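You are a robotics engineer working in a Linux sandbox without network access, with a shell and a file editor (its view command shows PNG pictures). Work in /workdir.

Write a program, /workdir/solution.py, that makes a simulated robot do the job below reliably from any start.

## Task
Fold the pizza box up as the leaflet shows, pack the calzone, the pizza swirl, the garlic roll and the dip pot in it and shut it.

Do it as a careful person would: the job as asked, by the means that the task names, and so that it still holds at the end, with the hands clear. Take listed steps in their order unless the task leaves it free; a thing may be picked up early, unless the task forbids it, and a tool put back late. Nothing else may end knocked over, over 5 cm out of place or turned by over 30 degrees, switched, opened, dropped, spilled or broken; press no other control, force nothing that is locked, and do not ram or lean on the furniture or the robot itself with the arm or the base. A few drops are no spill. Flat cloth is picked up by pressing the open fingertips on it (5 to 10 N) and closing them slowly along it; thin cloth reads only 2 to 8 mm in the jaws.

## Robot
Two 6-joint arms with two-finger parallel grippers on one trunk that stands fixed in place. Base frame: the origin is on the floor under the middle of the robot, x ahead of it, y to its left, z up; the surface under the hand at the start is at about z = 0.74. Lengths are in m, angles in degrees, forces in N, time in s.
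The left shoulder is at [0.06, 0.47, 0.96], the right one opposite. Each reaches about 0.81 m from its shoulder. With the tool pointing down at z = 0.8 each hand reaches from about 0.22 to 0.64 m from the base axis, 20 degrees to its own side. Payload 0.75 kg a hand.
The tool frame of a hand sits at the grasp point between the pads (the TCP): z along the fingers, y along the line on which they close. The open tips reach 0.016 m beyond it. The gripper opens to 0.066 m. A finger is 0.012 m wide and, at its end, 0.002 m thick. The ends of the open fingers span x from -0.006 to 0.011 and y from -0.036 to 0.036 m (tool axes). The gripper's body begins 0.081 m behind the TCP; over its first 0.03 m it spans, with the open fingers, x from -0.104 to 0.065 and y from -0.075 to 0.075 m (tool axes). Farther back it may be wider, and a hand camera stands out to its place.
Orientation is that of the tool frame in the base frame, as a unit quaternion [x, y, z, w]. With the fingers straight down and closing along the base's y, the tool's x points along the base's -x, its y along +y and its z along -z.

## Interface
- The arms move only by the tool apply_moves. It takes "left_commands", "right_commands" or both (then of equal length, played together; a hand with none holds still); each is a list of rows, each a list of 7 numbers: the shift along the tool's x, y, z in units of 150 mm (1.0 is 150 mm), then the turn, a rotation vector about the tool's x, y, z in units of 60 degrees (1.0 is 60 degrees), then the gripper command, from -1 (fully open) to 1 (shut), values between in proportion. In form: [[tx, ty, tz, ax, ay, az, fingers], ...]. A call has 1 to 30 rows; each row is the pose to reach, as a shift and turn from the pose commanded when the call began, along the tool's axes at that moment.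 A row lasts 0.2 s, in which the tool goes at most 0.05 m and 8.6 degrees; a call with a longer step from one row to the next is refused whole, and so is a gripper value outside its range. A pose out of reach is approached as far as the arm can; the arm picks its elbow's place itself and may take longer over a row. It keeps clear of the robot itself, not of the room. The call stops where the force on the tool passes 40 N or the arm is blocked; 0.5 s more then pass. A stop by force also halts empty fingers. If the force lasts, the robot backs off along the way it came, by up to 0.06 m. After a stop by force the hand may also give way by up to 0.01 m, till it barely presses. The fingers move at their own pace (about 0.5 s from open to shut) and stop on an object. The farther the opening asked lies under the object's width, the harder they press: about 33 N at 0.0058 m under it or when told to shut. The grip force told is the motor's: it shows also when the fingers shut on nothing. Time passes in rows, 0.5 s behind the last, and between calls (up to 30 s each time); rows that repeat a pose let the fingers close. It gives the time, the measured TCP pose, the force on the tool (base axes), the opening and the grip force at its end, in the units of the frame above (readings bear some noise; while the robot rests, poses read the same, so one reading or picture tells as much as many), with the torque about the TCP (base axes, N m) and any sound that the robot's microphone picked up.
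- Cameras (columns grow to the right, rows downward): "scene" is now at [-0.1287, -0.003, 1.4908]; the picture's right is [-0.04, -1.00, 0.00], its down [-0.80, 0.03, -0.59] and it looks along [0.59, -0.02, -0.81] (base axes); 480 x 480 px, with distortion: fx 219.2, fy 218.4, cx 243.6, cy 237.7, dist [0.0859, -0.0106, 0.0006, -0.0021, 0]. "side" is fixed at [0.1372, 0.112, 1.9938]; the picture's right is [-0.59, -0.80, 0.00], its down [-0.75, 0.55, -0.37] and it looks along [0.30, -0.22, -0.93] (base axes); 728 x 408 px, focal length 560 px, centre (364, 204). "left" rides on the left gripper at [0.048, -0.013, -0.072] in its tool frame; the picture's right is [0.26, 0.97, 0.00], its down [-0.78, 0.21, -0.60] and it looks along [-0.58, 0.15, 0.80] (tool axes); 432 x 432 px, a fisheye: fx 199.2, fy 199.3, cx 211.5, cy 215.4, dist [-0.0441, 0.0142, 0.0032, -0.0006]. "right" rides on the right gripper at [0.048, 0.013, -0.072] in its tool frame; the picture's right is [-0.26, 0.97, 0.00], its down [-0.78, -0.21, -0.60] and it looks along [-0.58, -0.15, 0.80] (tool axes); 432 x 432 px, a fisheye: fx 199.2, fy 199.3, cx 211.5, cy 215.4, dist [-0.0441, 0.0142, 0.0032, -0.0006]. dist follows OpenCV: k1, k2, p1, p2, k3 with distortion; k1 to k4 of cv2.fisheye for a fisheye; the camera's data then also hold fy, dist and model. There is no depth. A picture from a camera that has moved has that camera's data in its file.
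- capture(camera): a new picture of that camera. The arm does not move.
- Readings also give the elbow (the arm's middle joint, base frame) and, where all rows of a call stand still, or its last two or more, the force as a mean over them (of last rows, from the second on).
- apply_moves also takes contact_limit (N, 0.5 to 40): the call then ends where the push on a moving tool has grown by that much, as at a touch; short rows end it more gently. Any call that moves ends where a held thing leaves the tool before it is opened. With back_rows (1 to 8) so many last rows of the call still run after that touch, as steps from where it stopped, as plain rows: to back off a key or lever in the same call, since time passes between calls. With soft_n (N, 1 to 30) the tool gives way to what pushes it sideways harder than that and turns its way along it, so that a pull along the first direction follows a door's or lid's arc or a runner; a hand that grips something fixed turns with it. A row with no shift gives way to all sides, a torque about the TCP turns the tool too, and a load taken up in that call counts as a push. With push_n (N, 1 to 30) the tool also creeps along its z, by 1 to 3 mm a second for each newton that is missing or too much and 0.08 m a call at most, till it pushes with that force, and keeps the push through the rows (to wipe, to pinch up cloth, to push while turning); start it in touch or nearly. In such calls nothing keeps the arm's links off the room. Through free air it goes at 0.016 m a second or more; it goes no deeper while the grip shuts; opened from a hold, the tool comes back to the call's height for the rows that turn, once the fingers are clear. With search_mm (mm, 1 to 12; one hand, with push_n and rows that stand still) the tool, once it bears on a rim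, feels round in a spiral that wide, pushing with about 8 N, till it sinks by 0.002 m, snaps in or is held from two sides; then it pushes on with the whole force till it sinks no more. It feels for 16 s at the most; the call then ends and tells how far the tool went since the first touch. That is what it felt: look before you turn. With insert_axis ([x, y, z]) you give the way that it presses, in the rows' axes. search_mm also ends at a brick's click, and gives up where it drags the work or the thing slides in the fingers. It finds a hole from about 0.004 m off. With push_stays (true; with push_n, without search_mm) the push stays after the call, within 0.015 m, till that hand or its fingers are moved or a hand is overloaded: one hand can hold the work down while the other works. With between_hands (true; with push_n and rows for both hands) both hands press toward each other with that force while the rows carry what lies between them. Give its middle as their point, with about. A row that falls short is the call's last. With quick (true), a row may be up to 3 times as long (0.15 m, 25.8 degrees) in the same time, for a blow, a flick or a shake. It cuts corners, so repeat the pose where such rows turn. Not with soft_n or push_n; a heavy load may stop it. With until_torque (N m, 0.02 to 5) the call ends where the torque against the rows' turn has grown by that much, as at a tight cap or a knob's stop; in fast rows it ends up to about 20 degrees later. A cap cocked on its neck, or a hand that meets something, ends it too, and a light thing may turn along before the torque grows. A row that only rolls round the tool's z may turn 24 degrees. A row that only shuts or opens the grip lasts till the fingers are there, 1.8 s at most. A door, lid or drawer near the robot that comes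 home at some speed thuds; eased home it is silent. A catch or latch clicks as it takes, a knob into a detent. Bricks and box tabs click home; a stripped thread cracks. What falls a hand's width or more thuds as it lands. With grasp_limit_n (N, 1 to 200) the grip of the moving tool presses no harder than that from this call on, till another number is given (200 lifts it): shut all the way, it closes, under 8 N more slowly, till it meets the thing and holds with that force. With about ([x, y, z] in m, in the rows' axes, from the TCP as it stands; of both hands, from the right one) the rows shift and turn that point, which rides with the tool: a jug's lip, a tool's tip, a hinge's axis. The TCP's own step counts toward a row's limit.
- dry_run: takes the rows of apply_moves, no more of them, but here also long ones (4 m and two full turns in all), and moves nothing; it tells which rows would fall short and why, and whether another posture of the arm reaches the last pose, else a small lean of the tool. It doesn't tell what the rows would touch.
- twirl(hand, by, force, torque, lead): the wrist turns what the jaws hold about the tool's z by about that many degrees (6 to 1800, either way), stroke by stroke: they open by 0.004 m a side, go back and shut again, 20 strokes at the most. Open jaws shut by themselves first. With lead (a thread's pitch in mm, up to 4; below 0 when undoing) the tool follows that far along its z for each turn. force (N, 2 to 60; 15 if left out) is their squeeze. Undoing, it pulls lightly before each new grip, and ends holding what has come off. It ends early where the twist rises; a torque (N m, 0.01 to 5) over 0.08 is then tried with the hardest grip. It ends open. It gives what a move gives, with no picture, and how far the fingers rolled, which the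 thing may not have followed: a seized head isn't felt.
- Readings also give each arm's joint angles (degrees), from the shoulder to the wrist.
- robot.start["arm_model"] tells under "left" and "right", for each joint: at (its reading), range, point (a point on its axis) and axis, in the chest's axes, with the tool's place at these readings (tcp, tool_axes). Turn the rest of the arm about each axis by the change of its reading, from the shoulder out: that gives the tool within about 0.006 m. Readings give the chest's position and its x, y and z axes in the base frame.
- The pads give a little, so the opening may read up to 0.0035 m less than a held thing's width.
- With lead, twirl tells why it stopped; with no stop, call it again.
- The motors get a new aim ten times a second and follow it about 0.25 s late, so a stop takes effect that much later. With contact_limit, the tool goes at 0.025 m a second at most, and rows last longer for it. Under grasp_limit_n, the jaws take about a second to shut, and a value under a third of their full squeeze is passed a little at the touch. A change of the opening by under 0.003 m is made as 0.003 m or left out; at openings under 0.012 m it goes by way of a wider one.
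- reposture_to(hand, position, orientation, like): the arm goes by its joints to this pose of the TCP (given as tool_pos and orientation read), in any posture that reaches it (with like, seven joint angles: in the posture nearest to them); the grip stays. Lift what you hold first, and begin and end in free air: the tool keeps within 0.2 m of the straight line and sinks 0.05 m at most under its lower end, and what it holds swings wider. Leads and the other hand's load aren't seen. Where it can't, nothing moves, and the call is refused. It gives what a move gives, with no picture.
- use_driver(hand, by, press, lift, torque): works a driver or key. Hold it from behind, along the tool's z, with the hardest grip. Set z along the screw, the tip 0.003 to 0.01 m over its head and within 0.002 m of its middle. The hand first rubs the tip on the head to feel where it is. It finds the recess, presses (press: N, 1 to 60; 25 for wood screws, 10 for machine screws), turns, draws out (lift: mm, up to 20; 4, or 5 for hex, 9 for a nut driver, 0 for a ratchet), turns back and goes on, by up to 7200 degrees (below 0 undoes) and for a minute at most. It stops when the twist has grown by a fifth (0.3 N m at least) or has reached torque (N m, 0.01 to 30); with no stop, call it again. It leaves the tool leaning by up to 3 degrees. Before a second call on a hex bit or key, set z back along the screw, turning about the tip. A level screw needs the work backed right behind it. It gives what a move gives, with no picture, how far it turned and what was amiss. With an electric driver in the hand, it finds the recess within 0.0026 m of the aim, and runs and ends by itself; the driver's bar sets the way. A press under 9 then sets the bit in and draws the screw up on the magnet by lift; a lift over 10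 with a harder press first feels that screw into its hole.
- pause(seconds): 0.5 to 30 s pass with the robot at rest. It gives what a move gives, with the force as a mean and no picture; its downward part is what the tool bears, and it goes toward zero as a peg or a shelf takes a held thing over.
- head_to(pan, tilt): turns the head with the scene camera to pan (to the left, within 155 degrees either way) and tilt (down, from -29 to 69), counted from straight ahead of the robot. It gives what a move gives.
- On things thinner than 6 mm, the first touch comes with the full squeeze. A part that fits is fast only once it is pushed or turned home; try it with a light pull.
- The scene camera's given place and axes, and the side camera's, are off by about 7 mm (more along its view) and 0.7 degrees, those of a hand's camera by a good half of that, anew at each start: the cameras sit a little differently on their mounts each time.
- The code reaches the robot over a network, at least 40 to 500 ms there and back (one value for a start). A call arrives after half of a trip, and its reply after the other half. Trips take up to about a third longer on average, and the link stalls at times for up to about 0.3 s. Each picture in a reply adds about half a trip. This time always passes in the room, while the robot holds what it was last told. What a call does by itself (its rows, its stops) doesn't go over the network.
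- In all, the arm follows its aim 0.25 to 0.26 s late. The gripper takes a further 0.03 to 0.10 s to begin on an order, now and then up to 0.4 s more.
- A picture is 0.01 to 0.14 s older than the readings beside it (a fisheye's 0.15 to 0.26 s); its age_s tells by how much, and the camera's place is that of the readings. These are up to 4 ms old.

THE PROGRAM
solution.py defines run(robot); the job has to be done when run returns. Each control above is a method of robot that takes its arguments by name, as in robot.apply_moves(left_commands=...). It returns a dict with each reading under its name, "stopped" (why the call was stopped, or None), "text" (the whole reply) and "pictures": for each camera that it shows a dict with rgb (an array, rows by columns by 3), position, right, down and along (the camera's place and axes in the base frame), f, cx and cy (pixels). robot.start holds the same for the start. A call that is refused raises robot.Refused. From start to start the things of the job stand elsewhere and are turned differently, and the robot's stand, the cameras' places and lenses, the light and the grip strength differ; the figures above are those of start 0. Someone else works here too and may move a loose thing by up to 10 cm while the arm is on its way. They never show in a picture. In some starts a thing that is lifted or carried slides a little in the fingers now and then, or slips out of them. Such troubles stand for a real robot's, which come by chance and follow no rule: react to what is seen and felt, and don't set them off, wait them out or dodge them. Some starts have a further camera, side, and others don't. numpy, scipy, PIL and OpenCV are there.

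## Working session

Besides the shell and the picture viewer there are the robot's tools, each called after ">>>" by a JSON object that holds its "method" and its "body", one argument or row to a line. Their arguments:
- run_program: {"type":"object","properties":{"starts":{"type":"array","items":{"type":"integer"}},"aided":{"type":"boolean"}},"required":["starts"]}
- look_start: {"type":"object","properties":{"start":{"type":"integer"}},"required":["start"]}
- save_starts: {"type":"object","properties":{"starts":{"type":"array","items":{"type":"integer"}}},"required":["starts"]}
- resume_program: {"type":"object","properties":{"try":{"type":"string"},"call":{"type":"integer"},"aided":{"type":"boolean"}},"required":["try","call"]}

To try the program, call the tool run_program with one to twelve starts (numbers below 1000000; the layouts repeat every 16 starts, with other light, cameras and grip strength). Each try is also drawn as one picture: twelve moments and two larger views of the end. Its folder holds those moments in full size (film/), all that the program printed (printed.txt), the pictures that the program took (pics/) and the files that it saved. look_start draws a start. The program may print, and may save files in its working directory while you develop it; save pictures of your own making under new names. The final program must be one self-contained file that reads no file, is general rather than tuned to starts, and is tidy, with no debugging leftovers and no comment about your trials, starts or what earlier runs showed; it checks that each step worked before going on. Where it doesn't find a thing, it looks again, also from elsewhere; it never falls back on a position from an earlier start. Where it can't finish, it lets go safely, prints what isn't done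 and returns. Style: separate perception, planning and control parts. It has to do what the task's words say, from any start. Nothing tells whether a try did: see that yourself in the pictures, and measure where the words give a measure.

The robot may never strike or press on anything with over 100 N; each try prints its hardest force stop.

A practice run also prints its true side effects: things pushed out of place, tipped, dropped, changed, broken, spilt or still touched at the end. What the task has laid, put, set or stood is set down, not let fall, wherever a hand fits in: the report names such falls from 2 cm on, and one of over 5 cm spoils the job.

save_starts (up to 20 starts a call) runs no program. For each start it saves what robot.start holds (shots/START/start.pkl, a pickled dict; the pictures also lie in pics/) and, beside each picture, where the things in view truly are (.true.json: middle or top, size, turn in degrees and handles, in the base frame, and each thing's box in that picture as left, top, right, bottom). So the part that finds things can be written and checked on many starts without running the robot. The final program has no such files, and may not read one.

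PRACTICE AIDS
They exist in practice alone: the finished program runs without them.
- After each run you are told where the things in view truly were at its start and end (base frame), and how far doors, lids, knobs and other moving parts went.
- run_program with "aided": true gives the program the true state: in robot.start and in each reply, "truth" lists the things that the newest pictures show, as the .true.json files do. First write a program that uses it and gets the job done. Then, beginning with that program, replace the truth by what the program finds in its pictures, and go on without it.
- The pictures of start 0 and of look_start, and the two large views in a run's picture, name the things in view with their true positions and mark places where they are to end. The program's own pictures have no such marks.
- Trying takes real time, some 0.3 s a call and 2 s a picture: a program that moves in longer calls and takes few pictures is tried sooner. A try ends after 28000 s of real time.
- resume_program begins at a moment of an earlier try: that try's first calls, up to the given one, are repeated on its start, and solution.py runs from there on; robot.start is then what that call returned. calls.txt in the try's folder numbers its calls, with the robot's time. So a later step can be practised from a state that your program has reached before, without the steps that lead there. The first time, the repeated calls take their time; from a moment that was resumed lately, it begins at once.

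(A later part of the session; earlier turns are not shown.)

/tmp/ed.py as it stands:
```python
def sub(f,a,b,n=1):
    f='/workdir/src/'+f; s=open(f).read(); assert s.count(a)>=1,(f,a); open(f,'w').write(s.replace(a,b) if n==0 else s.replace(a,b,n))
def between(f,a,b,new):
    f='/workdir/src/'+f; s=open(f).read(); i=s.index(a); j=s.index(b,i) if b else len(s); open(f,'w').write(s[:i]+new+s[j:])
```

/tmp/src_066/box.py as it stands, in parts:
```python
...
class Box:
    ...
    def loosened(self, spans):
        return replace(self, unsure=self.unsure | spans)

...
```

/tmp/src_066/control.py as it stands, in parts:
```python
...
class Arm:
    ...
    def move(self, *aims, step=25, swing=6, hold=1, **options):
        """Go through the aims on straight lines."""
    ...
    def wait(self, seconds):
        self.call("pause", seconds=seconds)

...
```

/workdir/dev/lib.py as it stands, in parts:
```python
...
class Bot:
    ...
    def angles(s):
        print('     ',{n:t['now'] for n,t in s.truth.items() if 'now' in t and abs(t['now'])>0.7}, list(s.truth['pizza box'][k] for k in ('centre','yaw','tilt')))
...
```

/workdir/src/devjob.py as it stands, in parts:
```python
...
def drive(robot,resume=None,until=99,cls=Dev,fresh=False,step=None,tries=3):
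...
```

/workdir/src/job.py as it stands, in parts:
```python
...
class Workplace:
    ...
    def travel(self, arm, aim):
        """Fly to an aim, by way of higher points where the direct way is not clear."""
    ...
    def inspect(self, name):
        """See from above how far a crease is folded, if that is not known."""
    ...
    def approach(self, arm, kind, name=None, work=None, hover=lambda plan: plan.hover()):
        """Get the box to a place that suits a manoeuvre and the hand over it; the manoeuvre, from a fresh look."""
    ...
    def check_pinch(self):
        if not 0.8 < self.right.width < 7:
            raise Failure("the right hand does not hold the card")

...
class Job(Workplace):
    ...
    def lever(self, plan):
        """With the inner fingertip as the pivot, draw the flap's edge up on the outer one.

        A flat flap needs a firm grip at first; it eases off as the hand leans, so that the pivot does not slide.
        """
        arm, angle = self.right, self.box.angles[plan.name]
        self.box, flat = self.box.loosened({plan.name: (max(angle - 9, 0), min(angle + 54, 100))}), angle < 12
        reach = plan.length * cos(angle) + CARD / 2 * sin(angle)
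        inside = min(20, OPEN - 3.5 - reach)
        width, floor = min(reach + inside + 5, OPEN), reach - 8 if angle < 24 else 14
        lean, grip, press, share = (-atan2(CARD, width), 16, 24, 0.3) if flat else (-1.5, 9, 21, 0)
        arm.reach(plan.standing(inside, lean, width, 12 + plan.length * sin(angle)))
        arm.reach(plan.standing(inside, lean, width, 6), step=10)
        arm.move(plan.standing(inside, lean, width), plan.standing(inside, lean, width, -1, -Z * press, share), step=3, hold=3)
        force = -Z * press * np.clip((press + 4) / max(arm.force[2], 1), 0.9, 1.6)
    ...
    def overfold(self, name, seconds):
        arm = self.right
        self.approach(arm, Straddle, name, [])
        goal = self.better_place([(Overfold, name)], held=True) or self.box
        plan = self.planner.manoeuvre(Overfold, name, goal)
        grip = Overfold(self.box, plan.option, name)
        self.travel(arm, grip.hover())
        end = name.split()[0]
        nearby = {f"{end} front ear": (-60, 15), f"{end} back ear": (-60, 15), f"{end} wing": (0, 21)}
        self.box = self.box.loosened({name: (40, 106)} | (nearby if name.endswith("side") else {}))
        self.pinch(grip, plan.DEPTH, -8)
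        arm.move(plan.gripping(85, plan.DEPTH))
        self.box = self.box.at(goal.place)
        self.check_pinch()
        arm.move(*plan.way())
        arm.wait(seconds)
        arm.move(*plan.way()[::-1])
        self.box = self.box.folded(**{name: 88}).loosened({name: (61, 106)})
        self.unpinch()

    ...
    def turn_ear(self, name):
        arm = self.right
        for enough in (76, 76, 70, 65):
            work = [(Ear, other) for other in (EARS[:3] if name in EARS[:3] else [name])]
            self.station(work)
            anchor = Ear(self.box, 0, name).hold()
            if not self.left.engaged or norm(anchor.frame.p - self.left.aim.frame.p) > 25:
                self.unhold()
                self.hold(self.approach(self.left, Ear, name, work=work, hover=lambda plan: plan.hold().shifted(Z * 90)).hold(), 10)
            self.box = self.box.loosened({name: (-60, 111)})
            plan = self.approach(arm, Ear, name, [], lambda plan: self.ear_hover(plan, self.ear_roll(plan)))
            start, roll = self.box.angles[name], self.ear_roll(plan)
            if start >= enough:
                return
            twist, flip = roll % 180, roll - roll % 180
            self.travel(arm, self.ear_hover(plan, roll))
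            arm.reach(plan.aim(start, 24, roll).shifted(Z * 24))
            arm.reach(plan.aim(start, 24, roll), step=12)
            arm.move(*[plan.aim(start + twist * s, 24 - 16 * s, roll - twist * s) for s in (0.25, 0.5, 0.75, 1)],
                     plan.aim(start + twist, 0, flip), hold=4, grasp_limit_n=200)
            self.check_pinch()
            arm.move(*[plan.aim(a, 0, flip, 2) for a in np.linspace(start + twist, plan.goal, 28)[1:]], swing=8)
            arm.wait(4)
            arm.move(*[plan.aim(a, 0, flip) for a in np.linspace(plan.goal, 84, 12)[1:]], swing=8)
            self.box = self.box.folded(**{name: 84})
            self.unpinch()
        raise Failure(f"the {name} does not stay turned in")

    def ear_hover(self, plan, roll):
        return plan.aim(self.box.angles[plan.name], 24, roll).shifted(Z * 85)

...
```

```bash
cd /workdir; cat src/room.py src/food.py src/calib.py; cat /tmp/mock.py
```

```text
from calib import *

# ---------------------------------------------------------------------------
# Perception: the free part of the table
# ---------------------------------------------------------------------------

BOARD_TOP = 10.0
PLATFORM_EDGE, PLATFORM_TOP = 186.0, 110.0


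@dataclass
class Line:
    """A line on the table; distances are positive on the side away from which `outward` points."""

    point: np.ndarray
    outward: np.ndarray

    def distance(self, points):
        return (self.point - points[..., :2]) @ self.outward


@dataclass
class Room:
    """The lines that bound the free part of the table, and the board's middle and long axis."""

    near: Line
    right: Line
    leaflet: Line
    board: Line
    board_frame: Frame

    def support(self, points):
        """How far points lie within the table's edges."""
        return np.minimum(self.near.distance(points), self.right.distance(points))

    def on_board(self, points):
        return (np.abs(self.board_frame.inverse()(points)[..., :2]) < [180, 72]).all(-1)

    def surroundings(self, points):
        """How far points stay from the robot's platform, which overhangs the table, and from what lies behind the board."""
        height = points[..., 2] - TABLE
        return np.minimum(np.maximum(points[..., 0] - PLATFORM_EDGE + 100 * (height < 15), height - PLATFORM_TOP),
                          np.maximum(self.board.distance(points) + 140, height - 66))

    def clearance(self, points):
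        """How far points stay from the surroundings, the leaflet and the board with the food."""
        height = points[..., 2] - TABLE
        return np.minimum.reduce([self.surroundings(points), np.maximum(self.board.distance(points), height - 36),
                                  np.maximum(self.leaflet.distance(points) + 0.28 * height, height - 275)])


class TopView:
    """The table as seen from above, without the blank."""

    STEP = 3.0

    def __init__(self, view, blank):
        self.corner = np.array([150.0, -780.0])
        xs, ys = (start + self.STEP * np.arange(count) for start, count in zip(self.corner, (260, 420)))
        self.rgb, usable = view.from_above(xs, ys)
        flat = blank.frame.inverse()(np.stack(np.meshgrid(xs, ys, [TABLE], indexing="ij"), -1)[:, :, 0])
        covered = np.any([inside(panel.outline, flat) for panel in PANELS.values()], 0)
        self.white = np.median(self.rgb[covered & usable], 0)
        hidden = ~usable & (xs[:, None] > blank.frame.p[0]) & (ys > -480)
        self.free = 1.0 - cv2.dilate(np.uint8(covered | hidden), np.ones((5, 5)))
        self.slopes = np.gradient(cv2.GaussianBlur(np.log(self.rgb + 10), (0, 0), 1.0), axis=(0, 1))

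    def first_line(self, start, heading, length, slides, spins, signs=(1, -1)):
        """The first straight edge of this length that is met from a point outward; sign 1 is one that brightens."""
        steps, along = np.arange(40, 480, self.STEP), np.linspace(-length / 2, length / 2, 70)
        fits = []
        for spin in spins:
            outward, sideways = turn(Z * (heading + spin))[:2, :2].T
            across = np.max([np.tensordot(sign * outward, self.slopes, 1) for sign in signs], (0, 3))
            strength = np.maximum(across - np.abs(np.tensordot(sideways, self.slopes, 1)).mean(-1), 0) ** 2
            for slide in slides:
                middles = start + np.outer(steps, turn(Z * heading)[:2, 0]) + slide * turn(Z * heading)[:2, 1]
                pixels = ((middles[:, None] + np.outer(along, sideways) - self.corner) / self.STEP)[..., ::-1]
                weight = View.at(self.free, pixels)
                score = (View.at(strength / (strength + 0.012 ** 2), pixels) * weight).sum(1) / np.maximum(weight.sum(1), 25)
                fits += [(step, value, Line(middle, outward)) for step, value, middle in zip(steps, score, middles) if value > 0.55]
        if not fits:
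            return Line(start + steps[-1] * turn(Z * heading)[:2, 0], turn(Z * heading)[:2, 0])
        nearest = min(line.distance(start) for _, _, line in fits)
        return max((fit for fit in fits if fit[2].distance(start) < nearest + 18), key=lambda fit: fit[1])[2]

    def board(self, within):
        """The frame of the wooden board: x along it, away from the robot."""
        tint = np.log((self.rgb + 10) / (self.white + 10))
        wood = cv2.morphologyEx(np.uint8(tint[..., 0] - tint[..., 2] > 0.42), cv2.MORPH_OPEN, np.ones((3, 3)))
        count, labels = cv2.connectedComponents(wood)
        patches = [self.corner + self.STEP * np.argwhere(labels == label) for label in range(1, count)]
        patches = [patch[within(patch) > 0] for patch in patches]
        patch = max(patches, key=len, default=[])
        if len(patch) < 1200:
            raise Failure("the board with the food is not in sight")
        middle, size, angle = cv2.minAreaRect(np.float32(patch))
        yaw = (angle + 90 * (size[1] > size[0]) + 90) % 180 - 90
        return Frame(turn(Z * yaw), [*middle, TABLE + BOARD_TOP])


def survey(view, blank):
    top, middle = TopView(view, blank), blank.frame.p[:2]
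    near = top.first_line(middle, 180, 800, [0], [-1.5, 0, 1.5])
    leaflet = top.first_line(middle, 0, 380, np.arange(-240, 241, 30), np.arange(-20, 21, 2), [1])
    right = top.first_line(near.point + [160, 0], -90, 280, [0], [-1.5, 0, 1.5])
    frame = top.board(lambda points: np.minimum(near.distance(points), right.distance(points)))
    return Room(near, right, leaflet, Line(frame([0, -57.5, 0])[:2], frame.R[:2, 1]), frame)
from room import *

# ---------------------------------------------------------------------------
# Perception: the food
# ---------------------------------------------------------------------------


def arc(radius, middle=0.0, span=360):
    """Points on a circle and their inward normals, as rows of four."""
    return np.array([(radius * cos(a), middle + radius * sin(a), -cos(a), -sin(a)) for a in range(3, span, 6)])


@dataclass
class Food:
    """The outlines that bound a piece of food on its near and its far side, their heights, and the fit that finds it."""

    foot: np.ndarray
    foot_height: float
    top: np.ndarray
    top_height: float
    enough: float


HALF_MOON = np.r_[arc(41, -20, 180), [(x, -20, 0, 1) for x in range(-38, 39, 4)]]
FOODS = {"calzone": Food(HALF_MOON, 3, HALF_MOON, 7, 0.58), "pizza swirl": Food(arc(25), 3, arc(25), 17, 0.45),
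         "garlic roll": Food(arc(23), 4, arc(23), 13, 0.44), "dip pot": Food(arc(19), 1, arc(23), 23, 0.55)}


class FoodMap:
    """How well each piece of food fits each place of one level in a picture; baked food has more tint than the board."""

    STEP, MARGIN = 1.25, 38

    def __init__(self, view, room, middle, reach, level):
        self.view, self.planes = view, {}
        axes = [centre + np.arange(-reach - 45, reach + 45, self.STEP) for centre in middle[:2]]
        self.grid = np.stack(np.meshgrid(*axes, [TABLE + level], indexing="ij"), -1)[:, :, 0]
        self.away = (self.grid - view.frame.p)[..., :2]
        red, green, blue = np.moveaxis(np.log(cv2.GaussianBlur(view.rgb, (0, 0), 0.5) + 10), -1, 0)
        tint = (red + green) / 2 - blue
        self.images = {"tint": tint - np.percentile(tint[view.usable > 0], 20), "shade": view.shade}
        self.usable = np.maximum(view.usable, np.float32(red - green > 0.35))
        board = view.project(room.board_frame(np.stack(np.meshgrid(range(-150, 151, 10), range(-40, 41, 10), [0]), -1)[:, :, 0]))
        wood = View.at(self.images["tint"], board)[View.at(view.usable, board) > 0.99]
        wood = np.clip(np.percentile(wood, 60), 0.2, 0.6) if len(wood) > 30 else 0.4
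        tops = view.project(self.grid + Z * 20)
        steep = np.linalg.norm(self.away, axis=2) < 1.5 * (view.frame.p[2] - TABLE - level)
        self.seen = steep & (View.at(self.usable, tops) > 0.99)
        red, green, tint = (View.at(image, tops) for image in (red, green, self.images["tint"]))
        warm = self.mean(np.clip((tint - 0.06) / 0.12, 0, 1), 18)
        spiral = np.clip(self.mean(self.marks(green - red) > 0.04, 19) * warm / 0.35, 0, 1)
        specks = np.clip(self.mean(np.minimum(self.marks(red), 0.08), 12) / 0.015, 0, 1)
        golden = np.clip((self.mean(tint, 14) / wood - 1.1) / 0.25, 0, 1)
        self.looks = dict(zip(FOODS, (golden * (1 - spiral), spiral, warm * specks * (1 - spiral), 1 - warm)))

    def disc(self, radius):
        return cv2.getStructuringElement(cv2.MORPH_ELLIPSE, (1 + 2 * round(radius / self.STEP),) * 2)

    def mean(self, image, radius):
        return cv2.filter2D(np.float32(image), -1, self.disc(radius) / self.disc(radius).sum())

    def marks(self, image):
        """How far small spots and thin lines lie below their surroundings."""
        return cv2.morphologyEx(image, cv2.MORPH_BLACKHAT, self.disc(3.5))

    def slopes(self, image, height, side):
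        """The direction in which a level plane of an image rises; side 1 keeps only near edges, -1 only far ones."""
        if (image, height, side) not in self.planes:
            pixels = self.view.project(self.grid + Z * height)
            plane = cv2.morphologyEx(View.at(self.images[image], pixels), cv2.MORPH_CLOSE, self.disc(2.5))
            slope = np.dstack(np.gradient(cv2.GaussianBlur(plane, (0, 0), 1.0)))
            kept = (View.at(self.usable, pixels) > 0.99) & (side * (slope * self.away).sum(-1) >= 0)
            self.planes[image, height, side] = slope * (kept / np.hypot(np.linalg.norm(slope, axis=2), 0.025))[..., None]
        return self.planes[image, height, side]

    def response(self, image, outline, height, yaw=0, side=0):
        """For each place, the mean rise of an image into an outline."""
        slopes = self.slopes(image, height, side)
        R, kernel = turn(Z * yaw)[:2, :2], np.zeros((2 * self.MARGIN + 1, 2 * self.MARGIN + 1, 2), np.float32)
        np.add.at(kernel, tuple(np.rint(outline[:, :2] @ R.T / self.STEP + self.MARGIN).astype(int).T), outline[:, 2:] @ R.T)
        return sum(cv2.filter2D(np.float32(slopes[..., i]), -1, kernel[..., i]) for i in (0, 1)) / len(outline)

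    def fit(self, name, yaw):
        food = FOODS[name]
        near, top = self.response("tint", food.foot, food.foot_height, yaw, 1), (food.top, food.top_height)
        if name == "dip pot":
            shape = (near + self.response("shade", *top) - self.response("tint", *top)) / 2
        elif name == "garlic roll":
            shape = near + np.maximum(self.response("tint", *top, yaw, -1), self.response("shade", *top) / 2)
        else:
            shape = near + self.response("tint", *top, yaw, -1)
        return shape * self.looks[name] * self.seen


def find_foods(view, room, middle, reach, known):
    """The frames of the pieces that a picture shows round a point; a piece is believed sooner where it was last."""
    maps = [FoodMap(view, room, middle, reach, level) for level in (BOARD_TOP, CARD / 2)]
    on_board = room.on_board(maps[0].grid)
    grid = np.where(on_board[..., None], maps[0].grid, maps[1].grid)

    def within(point, radius):
        return np.linalg.norm((grid - point)[..., :2], axis=-1) < radius

    fits, free, found = {}, within(middle, reach), {}
    for name, food in FOODS.items():
        yaws = range(0, 360, 6) if name == "calzone" else [0]
        fits[name] = np.array([np.where(on_board, maps[0].fit(name, yaw), maps[1].fit(name, yaw)) for yaw in yaws]) - food.enough
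        fits[name] += 0.2 * within(known[name].p, 15) if name in known else 0
    while fits:
        name = max(fits, key=lambda name: (fits[name] * free).max())
        fit = fits.pop(name) * free
        if fit.max() > 0:
            yaw, i, j = np.unravel_index(fit.argmax(), fit.shape)
            found[name] = Frame(turn(Z * 6 * yaw), grid[i, j])
            free &= ~within(grid[i, j], 38)
    return found
from vision import *

# ---------------------------------------------------------------------------
# Perception: calibration of the arms and the cameras on the flat blank
# ---------------------------------------------------------------------------


@dataclass
class Shot:
    """A hand camera's picture, with the joint readings and the camera's stated place in the tool frame."""

    picture: dict
    kin: Kinematics
    joints: np.ndarray
    seat: Frame

    def frame(self, zero, mount):
        return self.kin.forward(self.joints + zero) @ self.seat @ mount


def resect(view, box, spread, reaches=(5, 3, 2, 1.5)):
    """Move a view's camera to where the box's edges fit its picture."""
    stated, values = view.frame, np.zeros(6)
    for reach in reaches:
        edges, found = matched(box, view, reach)
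        points = edges.points(box)
        values = solve(lambda v: ((view.project(points, stated @ nudge(v)) - found) * edges.normals).sum(1),
                       values, spread, 2, 0 * values, reach / 3)
        view.frame = stated @ nudge(values)


def align_with_blank(view, blank):
    """Put a roughly placed camera where it must be relative to the blank; tells how well the edges then fit."""
    best, stated = (0.0, view.frame), view.frame
    for lift in (0, 15, -15):
        view.frame = stated.shifted(Z * lift)
        apparent = search_place(search_place(blank, [view], 54, 9, 6), [view], 6, 2, 2)
        view.frame = blank.frame @ apparent.frame.inverse() @ view.frame
        resect(view, blank, [15] * 3 + [4] * 3, (8, 6, 4, 3, 2, 1.5))
        count, share = support(blank, [view])
        best = max(best, (share * (count > 120), view.frame), key=lambda fit: fit[0])
        if best[0] > 0.85:
            break
    view.frame = best[1]
    return best[0]


def calibrate(shots, blank):
    """Joint zeros and camera mount of each arm, the blank's place and the share of pictures that agree.

    `shots` holds a list of shots for each arm.
    """
    every = [(12 * i + 3, shot) for i, arm_shots in enumerate(shots) for shot in arm_shots]
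    views = [View(shot.picture, shot.frame(np.zeros(6), Frame())) for _, shot in every]
    aligned = [align_with_blank(view, blank) > 0.6 for view in views]
    spread = [30, 30, 3] + ([2, 1.2, 1.2, 4, 2, 5] + [6] * 3 + [0.5] * 3) * len(shots)

    def place(values):
        return Box(blank.frame @ Frame(turn(Z * values[2]), [*values[:2], 0]))

    def camera(values, first, shot):
        return shot.frame(values[first:first + 6], nudge(values[first + 6:first + 12]))

    def residuals(values):
        frame = place(values).frame
        return np.concatenate([((view.project(frame(edges.flat), camera(values, *key)) - found) * edges.normals).sum(1)[::3]
                               for key, view, edges, found in matches] + [[0]])

    values = np.zeros(len(spread))
    matches = [(key, view, *matched(blank, view, 1.5)) for key, view, good in zip(every, views, aligned) if good]
    for softness in (30, 5, 1.5):
        values = solve(residuals, values, spread, 2, 0 * values, softness)
    for reach in (3, 2):
        for key, view in zip(every, views):
            view.frame = camera(values, *key)
        matches = [(key, view, *matched(place(values), view, reach)) for key, view in zip(every, views)]
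        values = solve(residuals, values, spread, 2, 0 * values, 1.0)
    agreeing = np.mean([support(place(values), [view])[1] > 0.55 for view in views])
    return [(part[:6], nudge(part[6:])) for part in values[3:].reshape(-1, 12)], place(values), agreeing
import sys,pickle,os; sys.path.insert(0,'/workdir/src')
from devjob import *
os.chdir('/tmp')
class Fake:
    class Refused(Exception): pass
    def __init__(s,st):
        s.start=st; s.state={k:v for k,v in st.items() if k not in('pictures','truth')}; s.t=0; s.calls=0; s.clock=0; s.held={'left':None,'right':None}
        chest=Frame(p=1000*np.array(st['chest position'])); s.kin={h:Kinematics(st['arm_model'][h],chest) for h in('left','right')}
    def apply_moves(s,**kw):
        s.calls+=1
        for h in('left','right'):
            rows=kw.get(h+'_commands')
            if not rows: continue
            assert len(rows)<=30
            f=Frame(Rotation.from_quat(s.state[h+'_orientation']).as_matrix(),1000*np.array(s.state[h+'_tool_pos'])); J=np.array(s.state[h+'_joint angles']); q=J[Kinematics.JOINTS]
            for r in rows:
                g=f@Frame(turn(60*np.array(r[3:6])),150*np.array(r[:3])); q,ok=s.kin[h].inverse(g,q)
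                if not ok: print('  mock: row out of reach',h,g.p.round())
            s.clock+=0.2*len(rows)+0.7
            J[Kinematics.JOINTS]=q; w=(1-r[6])*33
            s.state={**s.state,h+'_orientation':Rotation.from_matrix(g.R).as_quat(),h+'_tool_pos':g.p/1000,h+'_joint angles':J,h+'_grip_width':max(w,3 if h=='right' else 45*getattr(s,'full',0))/1000,h+'_finger_force':30,h+'_ft_force':[0,0,22]}
        return {**s.state,'stopped':None,'text':''}
    def pause(s,seconds): s.clock+=seconds; return {**s.state,'stopped':None,'text':''}
Arm.view=lambda s: None
class Mock(Job):
    def prepare(s):
        s.room,s.box=s.given; s.planner=Planner(s.room,[a.shoulder for a in s.arms])
        for a in s.arms: a.fly(s.parking(a))
        for a in s.arms:
            for aim in calibration_poses(a,s.box,s.room): s.travel(a,aim)
            s.park(a)
    def look(s,views): s.robot.clock+=1; s.looks+=len(views); s.box=replace(s.box,unsure={})
    def lever(s,plan):
        super().lever(plan); s.box=s.box.folded(**{plan.name:s.box.angles[plan.name]+21}).loosened({plan.name:(0,1)})
        if plan.name.endswith('side'): s.box=s.box.folded(**{plan.name.replace('side',e):-30 for e in('front ear','back ear')})
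    def check_food(s,f): pass
    def seat_tabs(s,a): super().seat_tabs(a); s.left.clicks+=2
    def scoop(s,p,h): super().scoop(p,h); s.box=s.box.folded(front_wall=46).loosened(FRONT)
    def see_food(s,view,middle,reach):
        P={f:(Packing(s.box,0).slot(f) if f in s.done else s.room.board_frame@Frame(turn(Z*(-84)),[-120+80*k,0,0])) for k,f in enumerate(FOODS)}
        seen={f:p for f,p in P.items() if norm((p.p-middle)[:2])<reach}; s.food|=seen; return seen
    def carry_food(s,plan,goal):
        s.robot.full=True; r=super().carry_food(plan,goal); s.robot.full=False; s.done.add(list(FOODS)[len(s.done)]); return r
    def station(s,work):
        if s.better_place(work) is not None: s.moves+=work[0][0].__name__[:2]+' '
        super().station(work)
R=pickle.load(open('/tmp/rooms.pkl','rb'))
R[5][0].leaflet=Line(np.array([630,-260.]),turn(Z*6)[:2,0]); R[10][0].leaflet=Line(np.array([520,-300.]),turn(Z*5)[:2,0])
R={n:(R[n][0],Box(R[n][1].frame,R[n][1].angles)) for n in range(16)}
for n in (list(map(int,sys.argv[1:])) or range(16)):
    st=pickle.load(open(f'/workdir/shots/{n}/start.pkl','rb')); f=Fake(st); j=Mock(f); j.given=R[n]; j.looks=0; j.done=set(); j.moves=''; t0=time.time()
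    for label,step in j.steps():
        try: step()
        except Failure as e: print(n,'FAIL',label,e,j.box.place.round(),[x.name+':%d'%x.lineno for x in traceback.extract_tb(e.__traceback__)][1:4]); break
    print(n,'calls',f.calls,'sim %.0f'%f.clock,'looks',j.looks,'moves',j.moves,'cpu %.0f'%(time.time()-t0))
```

```bash
cd /workdir; cat > /tmp/e1.py <<'EOF'
exec(open('/tmp/ed.py').read())
sub('job.py',"self.box.loosened({plan.name: (max(angle - 9, 0), min(angle + 54, 100))}), angle < 12","self.box.loosened({plan.name: (0, min(angle + 54, 100))}), angle < 12")
sub('job.py',"self.box.loosened({name: (40, 106)} |","self.box.loosened({name: (1, 106)} |")
sub('job.py',"""        arm = self.right
        for enough in (76, 76, 70, 65):
""","""        arm = self.right
        self.inspect(name)
        for enough in (76, 76, 70, 65):
""")
sub('job.py',"""            self.box = self.box.loosened({name: (-60, 111)})
            plan = self.approach(arm, Ear""","""            angle = self.box.angles[name]
            self.box = self.box.loosened({name: (-60, 15) if angle < 0 else (angle - 45, min(angle + 30, 111))})
            plan = self.approach(arm, Ear""")
sub('job.py',"""            self.travel(arm, self.ear_hover(plan, roll))
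""","""            self.travel(arm, self.ear_hover(plan, roll))
            self.box = self.box.loosened({name: (-60, 111)})
""")
sub('job.py',"""            arm.wait(4)
            arm.move(*[plan.aim(a, 0, flip) for""","""            arm.wait(4)
            self.check_pinch()
            arm.move(*[plan.aim(a, 0, flip) for""")
EOF
python /tmp/e1.py; python /tmp/mock.py 0
cat > solution.py <<'EOF'
import sys; sys.path.insert(0,'/workdir/src')
from devjob import *
def run(robot): drive(robot)
EOF
```

```text
0 calls 728 sim 1667 looks 94 moves Le Ea Ea Le Li Pa Cl  cpu 13
```

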